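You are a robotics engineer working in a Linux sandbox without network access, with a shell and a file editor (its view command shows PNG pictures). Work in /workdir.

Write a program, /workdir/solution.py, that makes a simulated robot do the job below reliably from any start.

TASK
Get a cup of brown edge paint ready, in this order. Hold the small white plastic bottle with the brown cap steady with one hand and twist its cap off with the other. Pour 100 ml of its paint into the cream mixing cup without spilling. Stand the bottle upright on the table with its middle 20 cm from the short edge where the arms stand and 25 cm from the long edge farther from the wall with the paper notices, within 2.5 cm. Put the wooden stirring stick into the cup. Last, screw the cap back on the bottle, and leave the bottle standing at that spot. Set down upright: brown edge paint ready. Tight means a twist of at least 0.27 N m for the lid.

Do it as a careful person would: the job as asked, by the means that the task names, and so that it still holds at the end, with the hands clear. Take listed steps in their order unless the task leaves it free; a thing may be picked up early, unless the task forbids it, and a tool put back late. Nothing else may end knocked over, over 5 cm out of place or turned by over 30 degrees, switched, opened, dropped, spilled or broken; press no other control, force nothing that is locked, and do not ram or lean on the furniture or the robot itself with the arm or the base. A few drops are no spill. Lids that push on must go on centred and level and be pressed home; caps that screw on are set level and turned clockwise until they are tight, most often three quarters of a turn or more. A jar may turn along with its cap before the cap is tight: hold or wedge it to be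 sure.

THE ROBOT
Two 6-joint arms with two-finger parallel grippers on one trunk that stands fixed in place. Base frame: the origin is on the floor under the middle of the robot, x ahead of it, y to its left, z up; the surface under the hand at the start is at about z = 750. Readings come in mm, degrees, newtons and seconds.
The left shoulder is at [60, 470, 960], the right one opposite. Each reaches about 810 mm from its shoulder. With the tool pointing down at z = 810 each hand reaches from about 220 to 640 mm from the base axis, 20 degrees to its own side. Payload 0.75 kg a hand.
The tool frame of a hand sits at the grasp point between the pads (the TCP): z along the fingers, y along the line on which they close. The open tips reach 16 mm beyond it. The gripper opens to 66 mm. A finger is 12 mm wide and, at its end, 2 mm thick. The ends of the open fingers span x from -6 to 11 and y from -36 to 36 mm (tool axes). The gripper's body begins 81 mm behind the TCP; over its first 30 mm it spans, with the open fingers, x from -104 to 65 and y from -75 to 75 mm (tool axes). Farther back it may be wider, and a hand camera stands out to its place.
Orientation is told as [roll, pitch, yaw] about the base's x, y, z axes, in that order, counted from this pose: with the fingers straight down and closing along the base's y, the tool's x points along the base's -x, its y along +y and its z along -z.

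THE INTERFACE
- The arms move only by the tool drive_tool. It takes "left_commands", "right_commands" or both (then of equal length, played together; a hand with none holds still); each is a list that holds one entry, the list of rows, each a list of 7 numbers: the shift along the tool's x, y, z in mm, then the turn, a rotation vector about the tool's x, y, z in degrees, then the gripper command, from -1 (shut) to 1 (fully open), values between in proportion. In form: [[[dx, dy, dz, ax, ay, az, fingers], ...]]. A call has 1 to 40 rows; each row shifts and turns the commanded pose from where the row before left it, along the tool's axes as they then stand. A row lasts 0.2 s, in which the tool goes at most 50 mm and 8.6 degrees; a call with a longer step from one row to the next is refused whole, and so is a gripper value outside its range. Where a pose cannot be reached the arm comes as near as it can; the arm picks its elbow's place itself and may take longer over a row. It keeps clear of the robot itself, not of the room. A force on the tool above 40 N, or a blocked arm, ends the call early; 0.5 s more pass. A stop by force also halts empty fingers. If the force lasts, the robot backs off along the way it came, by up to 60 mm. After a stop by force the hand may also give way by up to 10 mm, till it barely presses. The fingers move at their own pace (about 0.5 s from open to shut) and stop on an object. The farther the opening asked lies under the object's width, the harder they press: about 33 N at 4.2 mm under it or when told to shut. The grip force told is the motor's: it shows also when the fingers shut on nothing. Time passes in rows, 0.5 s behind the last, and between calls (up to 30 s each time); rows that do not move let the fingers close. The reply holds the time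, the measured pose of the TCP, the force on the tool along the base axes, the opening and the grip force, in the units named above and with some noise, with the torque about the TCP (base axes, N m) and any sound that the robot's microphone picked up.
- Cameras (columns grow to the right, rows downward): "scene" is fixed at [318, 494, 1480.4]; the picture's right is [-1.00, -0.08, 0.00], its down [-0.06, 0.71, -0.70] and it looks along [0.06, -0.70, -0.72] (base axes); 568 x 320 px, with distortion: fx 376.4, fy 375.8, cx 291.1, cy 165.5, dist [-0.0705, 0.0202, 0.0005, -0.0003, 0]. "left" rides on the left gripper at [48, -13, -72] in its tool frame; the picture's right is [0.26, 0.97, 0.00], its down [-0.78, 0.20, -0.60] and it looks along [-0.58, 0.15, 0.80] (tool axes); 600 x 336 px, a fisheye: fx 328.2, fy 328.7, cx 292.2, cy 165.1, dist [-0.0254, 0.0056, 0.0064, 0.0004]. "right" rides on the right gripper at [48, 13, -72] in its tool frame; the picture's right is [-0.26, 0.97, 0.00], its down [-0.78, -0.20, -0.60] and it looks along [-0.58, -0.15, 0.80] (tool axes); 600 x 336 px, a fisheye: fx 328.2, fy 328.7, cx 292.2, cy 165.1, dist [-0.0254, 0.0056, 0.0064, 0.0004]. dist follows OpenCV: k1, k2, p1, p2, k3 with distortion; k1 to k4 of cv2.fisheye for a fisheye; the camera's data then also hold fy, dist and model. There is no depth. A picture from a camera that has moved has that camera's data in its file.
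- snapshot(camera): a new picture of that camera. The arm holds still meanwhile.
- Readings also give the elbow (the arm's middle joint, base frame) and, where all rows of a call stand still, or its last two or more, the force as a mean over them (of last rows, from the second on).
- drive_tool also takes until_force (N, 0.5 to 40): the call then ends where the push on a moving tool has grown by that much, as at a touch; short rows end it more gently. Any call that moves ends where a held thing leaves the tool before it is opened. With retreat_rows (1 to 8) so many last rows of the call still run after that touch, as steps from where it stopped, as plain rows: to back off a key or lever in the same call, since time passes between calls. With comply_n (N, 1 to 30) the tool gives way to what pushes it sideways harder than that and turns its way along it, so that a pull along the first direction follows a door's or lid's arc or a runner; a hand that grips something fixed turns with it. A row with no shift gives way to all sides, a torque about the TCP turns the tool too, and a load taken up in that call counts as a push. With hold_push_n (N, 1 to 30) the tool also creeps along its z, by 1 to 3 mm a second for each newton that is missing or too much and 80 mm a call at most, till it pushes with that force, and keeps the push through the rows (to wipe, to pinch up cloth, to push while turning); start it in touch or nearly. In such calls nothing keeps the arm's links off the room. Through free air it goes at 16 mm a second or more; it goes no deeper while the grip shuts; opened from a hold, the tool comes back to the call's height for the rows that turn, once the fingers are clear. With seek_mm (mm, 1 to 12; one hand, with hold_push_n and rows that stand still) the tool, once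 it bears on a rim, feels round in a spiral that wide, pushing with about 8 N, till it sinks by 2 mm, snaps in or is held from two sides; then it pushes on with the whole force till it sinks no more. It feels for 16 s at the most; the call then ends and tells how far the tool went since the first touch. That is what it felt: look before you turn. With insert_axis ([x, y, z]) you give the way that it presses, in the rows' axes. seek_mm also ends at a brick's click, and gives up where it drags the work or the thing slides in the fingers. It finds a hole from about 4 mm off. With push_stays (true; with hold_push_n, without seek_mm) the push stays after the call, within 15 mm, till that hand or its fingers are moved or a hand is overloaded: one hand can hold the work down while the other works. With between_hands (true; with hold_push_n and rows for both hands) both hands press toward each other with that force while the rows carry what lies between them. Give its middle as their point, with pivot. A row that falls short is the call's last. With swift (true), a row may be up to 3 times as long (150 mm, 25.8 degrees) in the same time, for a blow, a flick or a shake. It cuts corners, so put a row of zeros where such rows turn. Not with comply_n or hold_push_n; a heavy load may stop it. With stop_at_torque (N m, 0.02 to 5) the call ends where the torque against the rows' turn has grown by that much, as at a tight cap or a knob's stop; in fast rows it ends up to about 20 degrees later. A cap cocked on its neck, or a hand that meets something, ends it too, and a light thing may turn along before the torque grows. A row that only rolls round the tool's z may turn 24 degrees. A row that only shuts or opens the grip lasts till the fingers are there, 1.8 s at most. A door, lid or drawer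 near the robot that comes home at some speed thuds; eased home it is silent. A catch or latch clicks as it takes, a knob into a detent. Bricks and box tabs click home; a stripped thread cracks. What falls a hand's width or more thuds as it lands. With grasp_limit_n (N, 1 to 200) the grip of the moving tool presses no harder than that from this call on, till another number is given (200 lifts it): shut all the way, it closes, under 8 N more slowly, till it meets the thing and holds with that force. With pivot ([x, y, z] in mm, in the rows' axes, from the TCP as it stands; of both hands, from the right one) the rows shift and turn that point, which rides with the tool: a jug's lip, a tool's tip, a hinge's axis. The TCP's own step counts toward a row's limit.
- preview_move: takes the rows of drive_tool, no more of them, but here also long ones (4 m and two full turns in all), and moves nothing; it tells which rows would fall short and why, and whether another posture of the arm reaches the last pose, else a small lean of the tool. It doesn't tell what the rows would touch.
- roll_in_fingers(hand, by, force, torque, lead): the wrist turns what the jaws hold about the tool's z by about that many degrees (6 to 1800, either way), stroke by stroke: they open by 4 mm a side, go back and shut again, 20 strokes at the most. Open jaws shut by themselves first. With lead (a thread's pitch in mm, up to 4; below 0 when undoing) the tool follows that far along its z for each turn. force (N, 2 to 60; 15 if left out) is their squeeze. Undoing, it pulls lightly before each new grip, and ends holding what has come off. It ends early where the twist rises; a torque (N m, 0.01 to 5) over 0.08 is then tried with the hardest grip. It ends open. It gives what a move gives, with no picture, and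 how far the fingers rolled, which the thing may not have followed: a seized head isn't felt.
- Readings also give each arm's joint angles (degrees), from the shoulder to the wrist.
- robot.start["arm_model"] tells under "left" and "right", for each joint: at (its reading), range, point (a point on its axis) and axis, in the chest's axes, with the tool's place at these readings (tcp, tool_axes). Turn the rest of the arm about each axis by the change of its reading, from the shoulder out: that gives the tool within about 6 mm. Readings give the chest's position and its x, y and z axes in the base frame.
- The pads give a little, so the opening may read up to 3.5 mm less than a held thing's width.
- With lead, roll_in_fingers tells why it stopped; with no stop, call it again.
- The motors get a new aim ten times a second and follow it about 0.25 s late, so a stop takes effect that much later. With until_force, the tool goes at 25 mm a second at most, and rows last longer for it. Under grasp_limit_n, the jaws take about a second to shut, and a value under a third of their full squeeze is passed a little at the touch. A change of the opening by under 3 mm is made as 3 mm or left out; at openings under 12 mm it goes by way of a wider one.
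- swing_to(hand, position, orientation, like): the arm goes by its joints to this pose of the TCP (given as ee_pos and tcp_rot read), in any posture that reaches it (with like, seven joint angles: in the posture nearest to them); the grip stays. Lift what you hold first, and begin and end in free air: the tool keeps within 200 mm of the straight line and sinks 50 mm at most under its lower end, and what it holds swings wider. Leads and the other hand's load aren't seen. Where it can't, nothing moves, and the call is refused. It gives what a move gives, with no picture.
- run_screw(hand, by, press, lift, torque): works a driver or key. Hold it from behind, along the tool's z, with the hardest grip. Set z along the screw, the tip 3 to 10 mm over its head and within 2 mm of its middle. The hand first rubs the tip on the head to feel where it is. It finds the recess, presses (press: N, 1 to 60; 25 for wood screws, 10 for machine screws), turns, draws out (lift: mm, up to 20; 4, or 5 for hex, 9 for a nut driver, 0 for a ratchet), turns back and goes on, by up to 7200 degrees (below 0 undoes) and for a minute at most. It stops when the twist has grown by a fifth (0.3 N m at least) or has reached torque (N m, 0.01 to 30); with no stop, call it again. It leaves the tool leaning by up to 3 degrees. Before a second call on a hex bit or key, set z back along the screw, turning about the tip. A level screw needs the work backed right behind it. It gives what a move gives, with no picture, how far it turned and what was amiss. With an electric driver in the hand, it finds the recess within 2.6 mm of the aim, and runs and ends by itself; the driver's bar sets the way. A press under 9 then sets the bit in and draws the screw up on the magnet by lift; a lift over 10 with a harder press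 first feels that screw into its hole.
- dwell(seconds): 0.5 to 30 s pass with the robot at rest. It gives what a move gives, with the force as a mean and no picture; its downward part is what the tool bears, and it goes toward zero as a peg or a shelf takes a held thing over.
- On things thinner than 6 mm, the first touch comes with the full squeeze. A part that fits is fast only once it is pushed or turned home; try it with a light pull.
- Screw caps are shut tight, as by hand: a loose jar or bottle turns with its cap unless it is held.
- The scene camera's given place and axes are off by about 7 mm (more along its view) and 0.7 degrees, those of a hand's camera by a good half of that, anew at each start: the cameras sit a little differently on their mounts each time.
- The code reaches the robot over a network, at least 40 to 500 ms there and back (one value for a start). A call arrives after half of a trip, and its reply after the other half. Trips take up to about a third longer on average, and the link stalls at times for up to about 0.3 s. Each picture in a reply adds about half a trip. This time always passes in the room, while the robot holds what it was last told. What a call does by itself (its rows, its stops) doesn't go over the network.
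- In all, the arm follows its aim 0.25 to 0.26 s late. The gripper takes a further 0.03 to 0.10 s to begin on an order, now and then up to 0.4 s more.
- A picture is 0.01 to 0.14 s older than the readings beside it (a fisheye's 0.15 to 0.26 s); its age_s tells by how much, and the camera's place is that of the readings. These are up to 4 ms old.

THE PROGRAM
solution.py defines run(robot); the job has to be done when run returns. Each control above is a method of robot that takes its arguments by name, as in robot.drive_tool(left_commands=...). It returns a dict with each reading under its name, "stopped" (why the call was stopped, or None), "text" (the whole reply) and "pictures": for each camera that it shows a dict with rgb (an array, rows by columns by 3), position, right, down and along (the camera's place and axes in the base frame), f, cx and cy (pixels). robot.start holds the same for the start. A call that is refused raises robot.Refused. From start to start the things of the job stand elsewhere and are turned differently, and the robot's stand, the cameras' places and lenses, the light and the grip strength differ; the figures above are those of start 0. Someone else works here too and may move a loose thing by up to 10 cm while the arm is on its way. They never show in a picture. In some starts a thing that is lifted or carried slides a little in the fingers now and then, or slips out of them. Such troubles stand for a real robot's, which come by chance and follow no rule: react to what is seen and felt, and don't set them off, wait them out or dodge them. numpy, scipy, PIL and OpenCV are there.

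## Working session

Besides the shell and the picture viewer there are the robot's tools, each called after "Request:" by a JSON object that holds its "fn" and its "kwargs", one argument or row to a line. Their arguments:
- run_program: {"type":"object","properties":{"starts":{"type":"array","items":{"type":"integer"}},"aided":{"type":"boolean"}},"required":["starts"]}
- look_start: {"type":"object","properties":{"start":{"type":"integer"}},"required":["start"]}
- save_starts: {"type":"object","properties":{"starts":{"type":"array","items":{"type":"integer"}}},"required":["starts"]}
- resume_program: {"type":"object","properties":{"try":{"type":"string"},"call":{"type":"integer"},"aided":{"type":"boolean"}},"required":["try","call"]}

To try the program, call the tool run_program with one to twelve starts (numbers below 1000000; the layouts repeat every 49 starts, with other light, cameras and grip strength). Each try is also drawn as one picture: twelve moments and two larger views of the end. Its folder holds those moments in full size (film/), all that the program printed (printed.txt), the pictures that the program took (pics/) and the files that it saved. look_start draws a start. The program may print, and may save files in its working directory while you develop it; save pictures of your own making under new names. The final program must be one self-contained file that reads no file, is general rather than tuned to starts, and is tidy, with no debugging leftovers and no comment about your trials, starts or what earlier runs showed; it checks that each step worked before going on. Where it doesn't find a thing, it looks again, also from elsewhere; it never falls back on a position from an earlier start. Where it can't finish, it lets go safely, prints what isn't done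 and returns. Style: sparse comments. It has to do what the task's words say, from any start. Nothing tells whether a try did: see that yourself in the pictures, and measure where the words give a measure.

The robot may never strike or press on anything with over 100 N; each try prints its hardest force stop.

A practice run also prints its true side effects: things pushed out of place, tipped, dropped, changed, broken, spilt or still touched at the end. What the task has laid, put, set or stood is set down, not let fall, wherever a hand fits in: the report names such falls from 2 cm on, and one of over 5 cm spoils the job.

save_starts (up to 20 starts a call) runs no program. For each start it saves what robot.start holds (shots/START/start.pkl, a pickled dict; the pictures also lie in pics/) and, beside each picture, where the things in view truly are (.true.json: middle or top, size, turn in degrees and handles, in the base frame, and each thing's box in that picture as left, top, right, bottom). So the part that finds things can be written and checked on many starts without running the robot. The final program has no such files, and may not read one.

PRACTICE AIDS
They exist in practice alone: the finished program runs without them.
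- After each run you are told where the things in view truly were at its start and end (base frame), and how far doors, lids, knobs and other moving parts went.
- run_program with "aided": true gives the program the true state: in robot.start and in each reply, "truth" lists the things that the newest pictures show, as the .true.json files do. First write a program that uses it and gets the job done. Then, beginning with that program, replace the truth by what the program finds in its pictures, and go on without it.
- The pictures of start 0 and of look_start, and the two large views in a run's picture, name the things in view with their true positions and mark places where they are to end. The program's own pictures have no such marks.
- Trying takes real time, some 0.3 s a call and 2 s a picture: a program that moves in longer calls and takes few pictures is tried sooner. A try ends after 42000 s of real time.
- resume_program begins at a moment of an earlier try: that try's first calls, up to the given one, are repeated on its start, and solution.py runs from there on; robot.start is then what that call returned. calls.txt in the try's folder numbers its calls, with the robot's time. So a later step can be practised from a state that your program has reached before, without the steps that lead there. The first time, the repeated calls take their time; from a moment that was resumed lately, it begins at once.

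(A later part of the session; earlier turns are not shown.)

```bash
cd /workdir/dev; cat finish.py wrap.py mock.py
```

```text
    def stick_grasps(self, stick):
        for end, roll, slant in itertools.product((0, 180), (0, 180), (0, 15, 30, 45)):
            R = aim(stick[2] + end, 90 - slant, roll)
            tip = np.r_[stick[:2], TABLE] - STICK_GRIP * rz(stick[2] + end)[:, 0] - R @ [-2 if roll else 8, 0, 16.5]
            yield 0.3 * abs(slant - 25) + 0.15 * roll, [(tip + high * UP, R) for high in (90, 60, 30, 0, -6)], (end, roll, slant)

    def stick_grasp(self, stick):
        return self.rank(self.left, self.stick_grasps(stick), need=6, width=32, touching=("table",))

    def rakes(self):
        """Ways to draw the stick sideways with both fingertips, to where it can be taken."""
        for side, length in itertools.product((90, -90), (40, 60, 80, 110)):
            out = rz(self.stick[2] + side)[:, 0]
            after = np.r_[(self.stick - length * out)[:2], self.stick[2]]
            points, grasp = stick_outline(after)[0], self.stick_grasp(after)
            free = min(np.linalg.norm((points - thing)[:, :2], axis=1).min() for thing in (self.cup, self.mouth)) > 42
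            for lean, roll in itertools.product((5, 12, 20, 28, 36), (0, 180)) if grasp and free and self.on_table(points, 10, 600).all() else ():
                R = aim(self.stick[2] + side, 90 - lean, roll)
                tip = np.r_[self.stick[:2], TABLE] - R @ [-2 if roll else 8, 0, 16.5]
                places = [(20, 70), (20, 10), (20, -4), (8 - length, -4), (14 - length, 20), (14 - length, 70)]
                yield grasp[0] + 0.2 * length + 0.3 * lean, [(tip + far * out + high * UP, R) for far, high in places], out * (length + 12)

    def rake(self):
        arm = self.left
        arm.grip(60)
        path, draw = self.plan(arm, self.rakes(), "the stick", need=5, touching=("table",))
        self.travel(arm, path[0])
        self.check(arm, arm.go(*arm.fk(path[1]), speed=10, settle=1.0))
        if self.press_down(arm, 13, 28):
            self.check(arm, arm.go(arm.p - draw - 1.5 * UP, speed=4, free=False))
            note("raked", arm.p, arm.force)  #D
            arm.relax()
        self.check(arm, arm.follow(path[-2:], speed=10))
        self.find_again("stick", arm)

    def sight_stick(self, arm, reach):
        heading = self.stick[2]
        found = self.spot_stick(self.look(arm.name), self.stick, reach + 100)
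        self.stick[2] = heading + wrap(2 * (self.stick[2] - heading)) / 2
        note("stick", found, self.stick, np.array(find_stick.share))  #D
        return found

    def take_stick(self):
        arm = self.left
        self.seek("stick", arm)
        note("stick", self.stick)  #D
        for _ in range(6):
            grasp = self.stick_grasp(self.stick)
            if not grasp:
                self.rake()
                continue
            note("plan", "the stick", round(grasp[0]), "gap", round(self.last_gap), grasp[2])  #D
            _, path, way = grasp
            arm.grip(32)
            self.travel(arm, path[0])
            aimed = self.stick.copy()
            if not self.sight_stick(arm, 110):
                self.find_again("stick", arm)
                continue
            if norm(self.stick - aimed) > 25:
                continue
            for stage in (2, 3):
                p, R = next(poses for _, poses, tag in self.stick_grasps(self.stick) if tag == way)[stage]
                self.check(arm, arm.go(p + 10 * UP * (stage == 3), R, speed=10, settle=1.0))
                if stage == 2:
                    self.sight_stick(arm, 20)
            if self.press_down(arm, 13, 28):
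                self.check(arm, arm.go(arm.p - 1.5 * UP, speed=4, free=False))
                arm.grip(0)
                note("stick width", arm.width, arm.force, arm.p - p)  #D
                along = rz(self.stick[2] + way[0])[:, 0]
                arm.tip, arm.along = (np.array([*self.stick[:2], arm.p[2] - p[2] + TABLE + 2]) + 75 * along - arm.p) @ arm.R, along @ arm.R
                stopped = arm.go(arm.fk(arm.goal)[0] + 70 * UP, speed=8, free=False)
                if not stopped and 9 < arm.width < 17:
                    arm.holds, arm.load = "stick", chain(arm.tip - 7 * arm.along, arm.tip - 143 * arm.along, [8] * 10)
                    return
            arm.grip(32)
            self.check(arm, arm.go(p + 90 * UP, speed=12, free=False))
        raise Stuck("the stick could not be picked up")

    def insertions(self):
        arm = self.left
        for azimuth, slope, spin in itertools.product(range(0, 360, 30), (8, 16), range(0, 360, 15)):
            out = rz(azimuth)[:, 0]
            down = rz(azimuth) @ ry(slope) @ -UP
            R = rot(spin * down) @ between(arm.along, down)
            tip = self.cup - slope / 2 * out - (CUP - CUP_FLOOR - 5) * UP
            nearness = out @ unit((self.mouth - self.cup) * [1, 1, 0]) + out @ unit((self.left.shoulder - self.mouth) * [1, 1, 0]) / 2
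            poses = [(tip - R @ arm.tip + high * UP, R) for high in (125, 80, 40, 0)]
            yield 8 * nearness - 0.3 * slope + 12, poses, (R, tip - self.cup, out)

    def over_cup(self):
        """Hold the stick over the cup, once that is seen to stand where it was aimed at."""
        arm = self.left
        self.cup_moved()
        for _ in range(4):
            path, way = self.plan(arm, self.insertions(), "the cup", need=5, load=arm.load[-3:])
            self.travel(arm, path[0])
            moved = self.cup_moved()
            if moved is None:
                poses = self.viewpoints(self.right, self.cup, (260, 330), (35, 50), range(180, 360, 20), ((-0.33, -0.3),))
                moved = self.cup_moved(self.peer(self.right, poses, cup_outline(Lathe(self.cup, UP, self.right.shoulder))[0][::3]))
                self.park(self.right)
            if not moved:
                return way
        raise Stuck("the cup does not stay in its place")

    def dip_stick(self):
        arm = self.left
        R, tip, out = self.over_cup()
        self.look("left")  #D
        self.check(arm, arm.go(self.cup + tip - R @ arm.tip + 105 * UP, R, speed=8, settle=2.0))
        self.check(arm, arm.go(self.cup + tip - R @ arm.tip, speed=8))
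        self.look("left")  #D
        arm.relax()
        arm.grip(24, rows=3)
        arm.grip(50, rows=3)
        arm.holds, arm.load = None, NOTHING
        p = arm.fk(arm.goal)[0]
        self.check(arm, arm.go(p - 35 * R[:, 2], speed=6))
        self.check(arm, arm.go(p - 50 * R[:, 2] + 50 * UP, speed=12))
        arm.grip(66)
        self.handle = self.cup + 40 * out + 36 * UP
        return self.sight_handle(self.look("left")) or self.sight_handle(self.look("scene"))

    def sight_handle(self, view):
        cup = find_cup(view, grid(self.cup, [32, 32, 8 * view.fisheye], 4), 4)
        top = cup and find_handle(view, cup.place)
        note("handle", cup and cup.place, top, cup and find_handle.score)  #D
        if top is not None:
            self.handle = self.cup + top - cup.place
        return top is not None

    def cap_in_hand(self):
        """The held cap's middle and its upward axis, in the tool frame."""
        arm, view = self.right, self.look("right", cap=True)

        def outline(x):
            lathe = Lathe(arm.p + arm.R @ x[:3], arm.R @ lean(-UP, x[3:]), view.eye)
            return join(cap_outline(lathe), lathe.near_arc(16.4, -8, 26, DARK_IN, 0.8))

        found = fit(view, outline, [*arm.load[0, :3], 0, 0], [3, 1, 3, 1.5, 1.5], (10, 5, 3, 2))
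        note("cap in hand", found.x, found.share, arm.load[0, :3])  #D
        if found.share > 0.45:
            arm.load[0, :3] = found.x[:3]

    def regrip(self):
        self.hold_bottle()

    def sight_mouth(self, reach):
        if not self.sight_bottle(self.right, reach):
            raise Stuck("the bottle's mouth is not in sight")

    def cap_offset(self):
        arm = self.right
        return arm.p + arm.R @ arm.load[0, :3] - self.mouth

    def seat_cap(self):
        """Set the cap level on the neck, trying the likeliest place next wherever it lands on the rim."""
        arm = self.right
        path, R = self.plan(arm, self.cap_grasps((0,), -160), "the bottle's mouth", touching=("bottle", "arm"))
        self.travel(arm, path[0])
        self.cap_in_hand()
        self.sight_mouth(36)
        for high in (35, 13):
            self.check(arm, arm.go(self.mouth + high * UP - R @ arm.load[0, :3], R, speed=8, settle=1.0))
            arm.relax()
            self.sight_mouth(10)
        places, drift = grid(0, [5, 5, 0], 0.4), np.zeros(3)
        fits = np.linalg.norm(places - places[:, None], axis=-1) < 0.9
        odds = np.exp(-0.5 * (places**2).sum(1) / 1.6**2)
        for _ in range(25):
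            aimed = places[(fits @ odds).argmax()]
            target = self.mouth + aimed - drift - R @ arm.load[0, :3]
            self.check(arm, arm.go(target + 11.5 * UP, R, speed=4, settle=0.5))
            hover = self.cap_offset()  #D
            self.check(arm, arm.go(target + 0.5 * UP, R, speed=2, free=False))
            landed = self.cap_offset()
            note("hop", aimed, hover, landed, arm.force.round())  #D
            if landed[2] < 4.5:
                self.check(arm, arm.go(target - 8 * UP, R, speed=2, free=False))
                note("pressed", self.cap_offset(), arm.force)  #D
                self.look("right")  #D
                return
            odds[np.linalg.norm((places - landed)[:, :2], axis=1) < 0.9] *= 0.15
            drift += 0.5 * (landed - aimed) * [1, 1, 0]
            self.look("right")  #D
        raise Stuck("the cap does not go over the neck")

    def tighten(self):
        """Turn the cap till it resists firmly; gives how far it went and the greatest twist."""
        arm, turned, slack, twists = self.right, 0, 3, [0]
        while turned < 700 and twists[-1] < TWIST and sum(twist > 0.25 for twist in twists) < 30:
            before = arm.q[5]
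            if before > 160:
                if self.cap_offset()[2] > -1.5:
                    break
                self.shift_grip(-150)
                continue
            if slack < 3:
                self.roll(np.clip((TWIST + 0.06 - arm.twist) / WRIST_SPRING, 0.6, 3))
                slack = slack + 1 if abs(arm.twist) < 0.13 else 0
            elif self.roll(min(168 - before, 100 if turned < 150 else 60), 5 if turned < 150 else 1.5, stop_at_torque=0.12):
                slack = 0
            turned += arm.q[5] - before
            twists.append(arm.twist)
            note("twist", turned, arm.twist, self.cap_offset(), arm.reply.get("sound"))  #D
        self.look("right")  #D
        return turned, max(twists)

    def leave(self):
        left, right = self.left, self.right
        self.capped = True
        self.let_go(right)
        self.park(right)
        if norm((self.mouth - self.stand())[:2]) > 9:
            self.carry(left, self.stand())
        self.let_go(left)
        for _ in range(3):
            seen = self.sight_bottle(left, 36)
            self.park(left)
            if not seen:
                self.seek("bottle", left)
            note("off spot", self.mouth - self.spot())  #D
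            if norm((self.mouth - self.spot())[:2]) < 12:
                return
            self.carry_by_cap(self.spot())
        raise Stuck("the bottle does not stay at its spot")


import pickle,glob,traceback,time
np.set_printoptions(precision=2,suppress=True,linewidth=200)
RESUME=None
STEPS='survey hold_bottle uncap pour stand_bottle take_stick dip_stick regrip seat_cap tighten leave'.split()
class Log:
    def __init__(s,robot,n=0):
        s.r=robot; s.Refused=robot.Refused; s.start=robot.start; s.n=n; s.log={}; s.clock=0; s.truth={}; s.keep('start',{},robot.start)
    def keep(s,name,k,o):
        s.log[s.n]=(name,k,{**o,'pictures':{c:{a:b for a,b in p.items() if a!='rgb'} for c,p in o.get('pictures',{}).items()}})
        s.clock=o.get('clock',s.clock)
        for t in o.get('truth',[]): s.truth[t['name']]=t
    def __getattr__(s,name):
        def g(**k):
            s.n+=1; o=getattr(s.r,name)(**k); s.keep(name,k,o)
            if o.get('stopped'): note('STOPPED',name,o['stopped'])
            if name=='snapshot' and o.get('truth'):
                NOTES.append('      '+k['camera']+' truth '+' '.join(f"{t['name'].split()[-1]}{[round(v) for v in t['centre']]}/{round(t.get('tilt',0))}" for t in o['truth'] if t['name'] in('brown paint bottle','lid','mixing cup','stirring stick')))
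            return o
        return g
NOTES=[]; LOG=None
def note(*a): NOTES.append(f'#{LOG.n} {LOG.clock:.0f}s '+' '.join(str(round(float(x),2)) if isinstance(x,(float,np.floating)) else str(x) for x in a).replace('array',''))
def state(j): return pickle.dumps(({k:(v.__dict__ if k=='known' else v) for k,v in j.__dict__.items() if k not in('robot','left','right','arms')},[{k:v for k,v in a.__dict__.items() if k not in('robot','other','reply')} for a in(j.left,j.right)],LOG.n))
def run(robot):
    global LOG
    LOG=Log(robot); marks={}; steps=STEPS; t0=time.process_time()
    try:
        if RESUME:
            d,arms,LOG.n=pickle.loads(pickle.load(open(glob.glob(f'/workdir/runs/{RESUME[0]}*/marks.pkl')[0],'rb'))[RESUME[1]])
            job=Job.__new__(Job); job.__dict__.update(d); job.known=Estimate(); job.known.__dict__.update(d['known']); job.robot=LOG; job.left,job.right=Arm.__new__(Arm),Arm.__new__(Arm); job.arms=dict(left=job.left,right=job.right)
            for a,o,s in zip((job.left,job.right),(job.right,job.left),arms): a.__dict__.update(s); a.robot=LOG; a.other=o; a.reply={'clock':0,'stopped':None}
            steps=STEPS[STEPS.index(RESUME[-1]):]
        else: job=Job(LOG)
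        for step in steps:
            marks[step]=state(job); note('=====',step); print(step,LOG.n,end='; ')
            r=getattr(job,step)()
            if r is not None: note('->',r); print('->',r,end='; ')
        print('done',LOG.n,LOG.clock,job.faults)
    except Exception as e:
        note(traceback.format_exc()); print('FAILED',repr(e))
    finally:
        note('cpu',time.process_time()-t0)
        pickle.dump(LOG.log,open('log.pkl','wb')); pickle.dump(marks,open('marks.pkl','wb')); open('notes.txt','w').write('\n'.join(NOTES)+'\n')
PARTS=['motion','body','vision','shapes','plan','job','steps','finish']; exec(open('/workdir/dev/env.py').read())
import time,traceback
NOTES=[]
def note(*a): NOTES.append(a)
class Fake:
    def __init__(s,n): s.start=start(n); s.T=truth(n)
def put(self,q): self.q=np.array(q,float); self.p,self.R=self.fk(self.q)
def fplay(self,path,**o): self.cmd=np.array(path[-1]); put(self,self.goal)
Arm.play=fplay
def ffollow(self,points,**o):
    self.goal=np.array(points[-1],float); self.cmd=self.goal.copy(); put(self,self.goal)
    low=0
    if self.holds=='bottle' and (self.R@self.up)[2]>.99: low=898-(self.p+self.R@self.mouth)[2]
    elif self.name=='left' and self.p[2]<790: low=max(750-(self.p+self.R@[x,0,16.5])[2] for x in(-2,8))
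    if low>0: put(self,self.inverse(self.p+low*UP,self.R,self.q+self.offset)-self.offset)
Arm.follow=ffollow; Arm.settle=lambda *a,**k:None
def frelax(s): s.goal=s.q.copy()
Arm.relax=frelax
def fgrip(s,o,**k): s.width=o if o else (31.9 if s.name=='right' else 51 if s.p[2]>800 else 13)
Arm.grip=fgrip
find_stick.share=0,0
class M(Job):
    def look(s,camera,cap=False):
        v=View(s.robot.start['pictures'][camera],camera); return v
    def spot_bottle(s,*a): s.mouth=s.mouth if s.mouth is not None else s.m0.copy(); return True
    def spot_cup(s,*a): s.cup=s.c0.copy(); return Sighting(s.cup,UP,1,None)
    def spot_stick(s,*a): t=s.robot.T['stirring stick']; s.stick=np.r_[t['centre'][:2],t['yaw']]+s.jit[2]*[1,1,.5]; return True
    def sight_bottle(s,arm,reach): return True
    def cap_in_hand(s): pass
    def rake(s):
        path,draw=s.plan(s.left,s.rakes(),'the RAKE',need=5,touching=('table',)); s.travel(s.left,path[0]); s.left.follow(path); s.jit[2]-=draw*(1-12/norm(draw)); s.find_again('stick',s.left)
    def sight_handle(s,v): return True
    def cup_moved(s,v=None): return False
    def tighten(s): s.right.follow([s.right.goal+[0,0,0,0,0,260]])
    def find_table(s):
        c=np.r_[s.t0[:2],750]; h=s.t0[2]
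        for corner,heading,distance in((np.array([230,130,750.]),0,330),(c,h,210)):
            poses=s.viewpoints(s.left, corner + rz(heading) @ [25, -35, 0], [distance], [89], [0], ((0, -0.17), (0, 0.1)))
            s.peer(s.left, poses, corner_outline([*corner[:2], heading, heading])[0])
        s.known['table'][:]=s.t0
    def pour(s):
        R,H,rim=s.bring_to_cup(); [s.tilt_to(R,H,t) for t in(50,100,0)]
def setup(n,seed=0,moved=0):
    r=Fake(n); j=M(r); T=r.T; rng=np.random.default_rng(seed*100+n)
    j.jit=rng.normal(0,3,(3,3))*[1,1,0]*(seed>0)+0.
    if seed:
        for a in j.arms.values(): a.offset=rng.normal(0,1,6)*Estimate.HAND[:6]; put(a,a.q)
    j.m0=np.r_[T['brown paint bottle']['centre'][:2],898.]+j.jit[0]; j.c0=np.r_[T['mixing cup']['centre'][:2],840.]+j.jit[1]
    t=T.get('steel table',dict(top=[880,-170,750],yaw=-90)); h=t['yaw']+90; c=np.array(t['top'])+rz(h)@[-630,380,0]; j.t0=np.r_[c[:2],h]
    while moved:
        d=rz(rng.uniform(0,360))[:,0]*rng.uniform(40,100); m,c=(j.m0+d,j.c0) if moved==1 else (j.m0,j.c0+d)
        j.known['table'][:]=j.t0; j.spot_stick()
        if norm((m-c)[:2])>85 and j.on_table(np.array([m,c]),45,400).all() and norm((c-j.spot())[:2])>75 and min(np.linalg.norm((stick_outline(j.stick)[0]-x)[:,:2],axis=1).min() for x in(m,c))>40: j.m0,j.c0=m,c; break
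    return j
STEPS='survey hold_bottle uncap pour stand_bottle take_stick dip_stick regrip seat_cap tighten leave'.split()
def short(a):
    if a[0]=='plan': return f'{"CARRY" if a[1][0]=="c" else a[1].split()[-1]}:{a[2]}/{a[4]}' if a[1]!='look' and (a[2]>60 or 'RAKE' in a[1] or a[4]<12 or a[1][0]=='c') else ''
    return f'P:{a[2]},{a[3]}/{a[4]}{a[5]}' if a[0]=='pour way' else ''
if __name__=='__main__':
  seed,moved=([int(a) for a in sys.argv[2:]]+[0,0])[:2]
  for n in eval(sys.argv[1]):
    NOTES.clear(); t0=time.time(); err=''
    try:
        j=setup(n,seed,moved)
        for step in STEPS: getattr(j,step)()
    except Stuck as e: err=f'FAIL {step}: {e} {j.mouth[:2].round()} {j.cup[:2].round()} {j.spot()[:2].round()}'
    except Exception: err=traceback.format_exc()
    print(n,err,round(time.time()-t0),'|',' '.join(filter(None,map(short,NOTES))),flush=True)
```

```bash
cd /workdir/dev; cat job.py
```

```text
class Estimate:
    """A Kalman filter for each arm's joint and camera offsets, the scene camera's error and the places of fixed things."""

    HAND = [1, 0.7, 1.2, 2.3, 2.3, 2.8, 0.4, 0.4, 0.4]
    SIGMA = {"left": HAND, "right": HAND, "scene": [7, 7, 9, 0.7, 0.7, 0.7], "bottle": [300, 300], "cup": [300, 300], "table": [300, 300, 60]}

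    def __init__(self):
        ends = itertools.accumulate(map(len, self.SIGMA.values()))
        self.part = {name: slice(end - len(sigma), end) for end, (name, sigma) in zip(ends, self.SIGMA.items())}
        self.P = np.diag(np.concatenate(list(self.SIGMA.values())) ** 2)
        self.x = np.zeros(len(self.P))

    def __getitem__(self, name):
        return self.x[self.part[name]]

    def doubt(self, name):
        return np.diag(np.concatenate([np.multiply(sigma, part == name) for part, sigma in self.SIGMA.items()]) ** 2)

    def loosen(self, name, share):
        self.P = self.P + share**2 * self.doubt(name)

    def update(self, misfit, noise, anew=None):
        """Take in a measurement whose misfit(state) is zero but for noise, unless it is too unlikely."""
        x, P = self.x, self.P + self.doubt(anew) if anew else self.P
        for _ in range(3):
            r = misfit(x)
            H = np.stack([(misfit(x + 0.01 * e) - r) / 0.01 for e in np.eye(len(x))], 1)
            weight, surprise = np.linalg.inv(H @ P @ H.T + noise), H @ (x - self.x) - r
            gain = P @ H.T @ weight
            x = self.x + gain @ surprise
        self.last = surprise, surprise @ weight @ surprise  #D
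        if surprise @ weight @ surprise > 28:
            return False
        keep = np.eye(len(x)) - gain @ H
        self.x, self.P = x, keep @ P @ keep.T + gain @ noise @ gain.T
        return True


class Watch(Room):
    """Finds the things and the table's spot, and keeps their places up to date."""

    HEIGHT = {"bottle": TABLE + BOTTLE, "cup": TABLE + CUP}

    def __init__(self, robot):
        super().__init__(robot)
        pictures = robot.start["pictures"]
        scene = View(pictures["scene"], "scene")
        self.known, self.scene, self.shifts = Estimate(), (scene.eye, scene.R), 0
        self.capped, self.faults = True, []
        for arm in self.arms.values():
            arm.camera = calibrate_mount(pictures[arm.name], arm.p, arm.R, arm.width)

    def camera_pose(self, camera, state):
        error = state[self.known.part[camera]]
        if camera == "scene":
            return self.scene[0] + error[:3], self.scene[1] @ rot(error[3:])
        arm = self.arms[camera]
        p, R = arm.forward(arm.q + error[:6])
        R = R @ rot(error[6:])
        return p + R @ arm.camera[0], arm.camera[1] @ R.T

    def look(self, camera, cap=False):
        view = View(self.robot.snapshot(camera=camera)["pictures"][camera], camera)
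        view.eye, view.R = self.camera_pose(camera, self.known.x)
        for arm in self.arms.values():
            if arm.name == camera:
                hide_hand(view, arm, arm.p, arm.R, cap)
                self.known.loosen(camera, 0.03)
            else:
                view.hide_balls(arm.balls()[:-len(arm.load) if arm.holds == "bottle" else None])
        return view

    def learn(self, view, name, misfit, noise):
        """Take in a sighting with its misfit(eye, turn, place) and set the view right; gives the turn that took, or None."""
        def under(state):
            eye, R = self.camera_pose(view.camera, state)
            return misfit(eye, R.T @ view.R, state[self.known.part[name]])

        taken = self.known.update(under, noise)
        note("learn", view.camera, name, taken, self.known.last[0].round(1), round(self.known.last[1], 1))  #D
        if not taken:
            if not self.known.update(under, noise, anew=name):
                return None
            self.shifts += 1
        for arm in self.arms.values():
            arm.offset = self.known[arm.name][:6].copy()
            arm.p, arm.R = arm.fk(arm.q)
        before = view.R
        view.eye, view.R = self.camera_pose(view.camera, self.known.x)
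        return view.R.T @ before

    def learn_round(self, view, name, found):
        """Take in a sighting of the standing bottle or cup; gives it as seen from the corrected view."""
        ray = found.place - view.eye
        noise = found.spread + np.diag([*[0.8 + 0.002 * norm(ray)] * 3, *[0.6 if view.fisheye else 3] * 2]) ** 2
        noise[:3, :3] += np.outer(ray, ray) * 0.012**2

        def misfit(eye, turn, place):
            return np.r_[eye + turn @ ray - [*place, self.HEIGHT[name]], np.degrees(np.array(across(UP)) @ turn @ found.axis)]

        turn = self.learn(view, name, misfit, noise)
        if turn is None:
            return None
        if name == "cup" or self.cup is not None:
            self.cup = np.r_[self.known["cup"], self.HEIGHT["cup"]]
        if name == "bottle":
            self.mouth = np.r_[self.known["bottle"], self.HEIGHT["bottle"]]
        return found._replace(place=view.eye + turn @ ray, axis=turn @ found.axis)

    def learn_corner(self, view, found):
        rays = corner_points(found.x) - view.eye

        def misfit(eye, turn, table):
            turned = rays @ turn.T
            corner, long, short = eye + turned * (TABLE - eye[2]) / turned[:, 2:]
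            return np.r_[corner[:2] - table[:2], bearing(long - corner) - table[2], bearing(short - corner) + 90 - table[2]]

        self.learn(view, "table", misfit, found.spread + np.diag([*[0.8 + 0.003 * norm(rays[0])] * 2, 0.3, 0.3]) ** 2)

    def field(self, arm):
        """What the hand's camera has in sight, in the tool frame."""
        view = View(self.robot.start["pictures"][arm.name], arm.name)
        view.eye, view.R = arm.camera
        hide_hand(view, arm, np.zeros(3), np.eye(3))
        return view

    def peer(self, arm, poses, points, unlike=()):
        """Look from the one of those poses that shows most of the points and is turned well away from those in unlike."""
        field, other, choices = self.field(arm), arm.other.balls(), []
        if self.mouth is not None:
            other = np.vstack([other, bottle_balls(self.mouth, UP)])
        for p, R in poses:
            seen = field.sees((points - p) @ R) & in_sight(p + R @ field.eye, points, other)
            likeness = sum(max(0, np.trace(R.T @ used) - 1) for used in unlike)
            choices.append((80 - 80 * seen.mean() + 25 * likeness, [(p, R)], None))
        self.travel(arm, self.plan(arm, choices, "look", need=25, want=50)[0][0])
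        return self.look(arm.name)

    def views(self, arm):
        """The scene camera's view, then that of the hand from one place after another."""
        yield self.look("scene")
        for place in ((420, -60), (350, 80), (560, 60), (560, -140), (340, -200)):
            try:
                target = np.array([*place, TABLE + 50])
                yield self.peer(arm, self.viewpoints(arm, target, (300, 360), (60, 75), range(0, 360, 30)), grid(target, [120, 120, 0], 40))
            except Stuck:
                continue

    def spot_bottle(self, view, near=(475, -30), reach=340):
        found = find_bottle(view, grid([*near[:2], TABLE + BOTTLE], [reach, reach, 0], 5), 5, self.capped)
        return found and self.learn_round(view, "bottle", found)

    def spot_cup(self, view, near=(475, -30), reach=340, share=0.5):
        places = grid([*near[:2], TABLE + CUP], [reach, reach, 0], 5)
        if "bottle" not in (self.left.holds, self.right.holds):
            view.hide_balls(bottle_balls(self.mouth, UP))
            places = places[np.linalg.norm((places - self.mouth)[:, :2], axis=1) > 58]
        found = find_cup(view, places, 5)
        return found and found.share > share and self.learn_round(view, "cup", found)

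    def spot_stick(self, view, near=(450, -30), reach=380):
        view.hide_balls(bottle_balls(self.mouth, UP))
        view.hide_balls(chain(self.cup - 15 * UP, self.cup - 65 * UP, [36, 33, 30]))
        found = find_stick(view, near, reach, lambda P: self.on_table(P, 0, 600))
        self.stick = self.stick if found is None else found
        return found is not None

    def seek(self, name, arm):
        if not any(getattr(self, "spot_" + name)(view) for view in self.views(arm)):
            raise Stuck(f"the {name} is not to be found")

    def cup_moved(self, view=None):
        """Whether the view shows that the cup was shifted, or None if it does not show the cup."""
        before = self.cup
        return norm(self.cup - before) > 8 if self.spot_cup(view or self.look("scene"), self.cup, 130, 0.65) else None

    def sight_bottle(self, arm, reach):
        """Measure the standing bottle from close by."""
        view = self.look(arm.name)
        for half, high, step in ((min(reach, 10), 4, 2), (min(reach, 36), 9, 3), (reach, 5, 5))[:1 + (reach > 10) + (reach > 36)]:
            found = find_bottle(view, grid(self.mouth, [half, half, high], step), step, self.capped)
            if found and (found.share > 0.65 or half == reach):
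                break
        found = found and self.learn_round(view, "bottle", found)
        if found:
            self.mouth = found.place
            note("sight", arm.name, self.mouth, np.degrees(found[1][:2]), round(found.share, 2), "tool", (found[0] - arm.p) @ arm.R, "dq", arm.offset.round(1))  #D
        return bool(found)

    def calibrate(self, arm):
        """Look at bottle and cup from several sides, which tells how far the arm's readings are off."""
        used, sightings = [], 0
        while sightings < 7 and len(used) < 6:
            points = np.vstack([grid(self.mouth - 60 * UP, [32, 32, 80], [32, 32, 80]), grid(self.cup - 40 * UP, [35, 35, 45], [35, 35, 45])])
            poses = self.viewpoints(arm, points.mean(0), (250, 330), (30, 42, 54), range(0, 360, 30), ((0, -0.17),))
            view = self.peer(arm, poses, points, used)
            used.append(arm.R)
            sightings += bool(self.spot_bottle(view, self.mouth, 130)) + bool(self.spot_cup(view, self.cup, 130, 0.65))
        note("dq", len(used), arm.offset.round(1), np.sqrt(np.diag(self.known.P))[self.known.part[arm.name]][:6].round(1))  #D

    def find_table(self):
        for guess in ((230, 130), (240, -10), (330, 230)):
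            corner, heading = np.array([*guess, TABLE]), 0
            for distance in (330, 210, 210):
                # From over the table, the shelf below it stays out of sight.
                poses = self.viewpoints(self.left, corner + rz(heading) @ [25, -35, 0], [distance], [89], [0], ((0, -0.17), (0, 0.1)))
                view = self.peer(self.left, poses, corner_outline([*corner[:2], heading, heading])[0])
                hide_platform(view)
                heading, place, _ = find_corner(view, corner, 200, 5.0, np.arange(-60, 61, 1.5))
                found = fit(view, corner_outline, [*place[:2], heading, heading], [10, 10, 3, 3], (10, 6, 3, 2), floor=6.0)
                note("corner", found.x, found.met[:40].sum(), found.met[40:].sum())  #D
                if found.met.reshape(2, -1).sum(1).min() < 10:
                    break
                if distance < 300 and norm(found.x[:2] - corner[:2]) < 25:
                    return self.learn_corner(view, found)
                corner, heading = np.array([*found.x[:2], TABLE]), found.x[2:].mean()
        raise Stuck("the table's corner is not to be found")

    def bottle_put(self, mouth):
        self.mouth, self.known["bottle"][:] = mouth, mouth[:2]
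        self.known.loosen("bottle", 0.01)

    def survey(self):
        for _ in range(3):
            self.known, self.shifts, self.cup = Estimate(), 0, None
            self.seek("bottle", self.right)
            self.seek("cup", self.left)
            self.park(self.right)
            self.calibrate(self.left)
            self.find_table()
            self.park(self.left)
            self.calibrate(self.right)
            self.park(self.right)
            view = self.look("scene")
            self.spot_bottle(view, self.mouth, 130)
            self.spot_cup(view, self.cup, 130, 0.65)
            note("survey", self.mouth, self.cup, self.known["table"], self.spot(), self.shifts)  #D
            # A thing that was shifted meanwhile may have been taken for an error of the arm.
            if not self.shifts:
                break

    def table(self):
        return np.r_[self.known["table"][:2], TABLE], rz(self.known["table"][2])

    def on_table(self, P, margin, width):
        corner, R = self.table()
        u, v = np.moveaxis((P - corner) @ R, -1, 0)[:2]
        return (u > margin) & (v < -margin) & (v > -width)

    def spot(self):
        corner, R = self.table()
        return corner + R @ [200, -250, BOTTLE]


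def hide_hand(view, arm, p, R, but_cap=False):
    for side in (1, -1):
        view.hide_hull((FINGER + [0, arm.width / 2, 0]) * [1, side, 1] @ R.T + p)
    if arm.holds == "cap" and not but_cap:
        lathe = Lathe(p + R @ arm.load[0, :3], R[:, 2], view.eye)
        view.hide_hull(np.vstack([lathe.arc(17.5, h, 0, 2 * np.pi, 20)[0] for h in (-8.5, 8.5)]))
```

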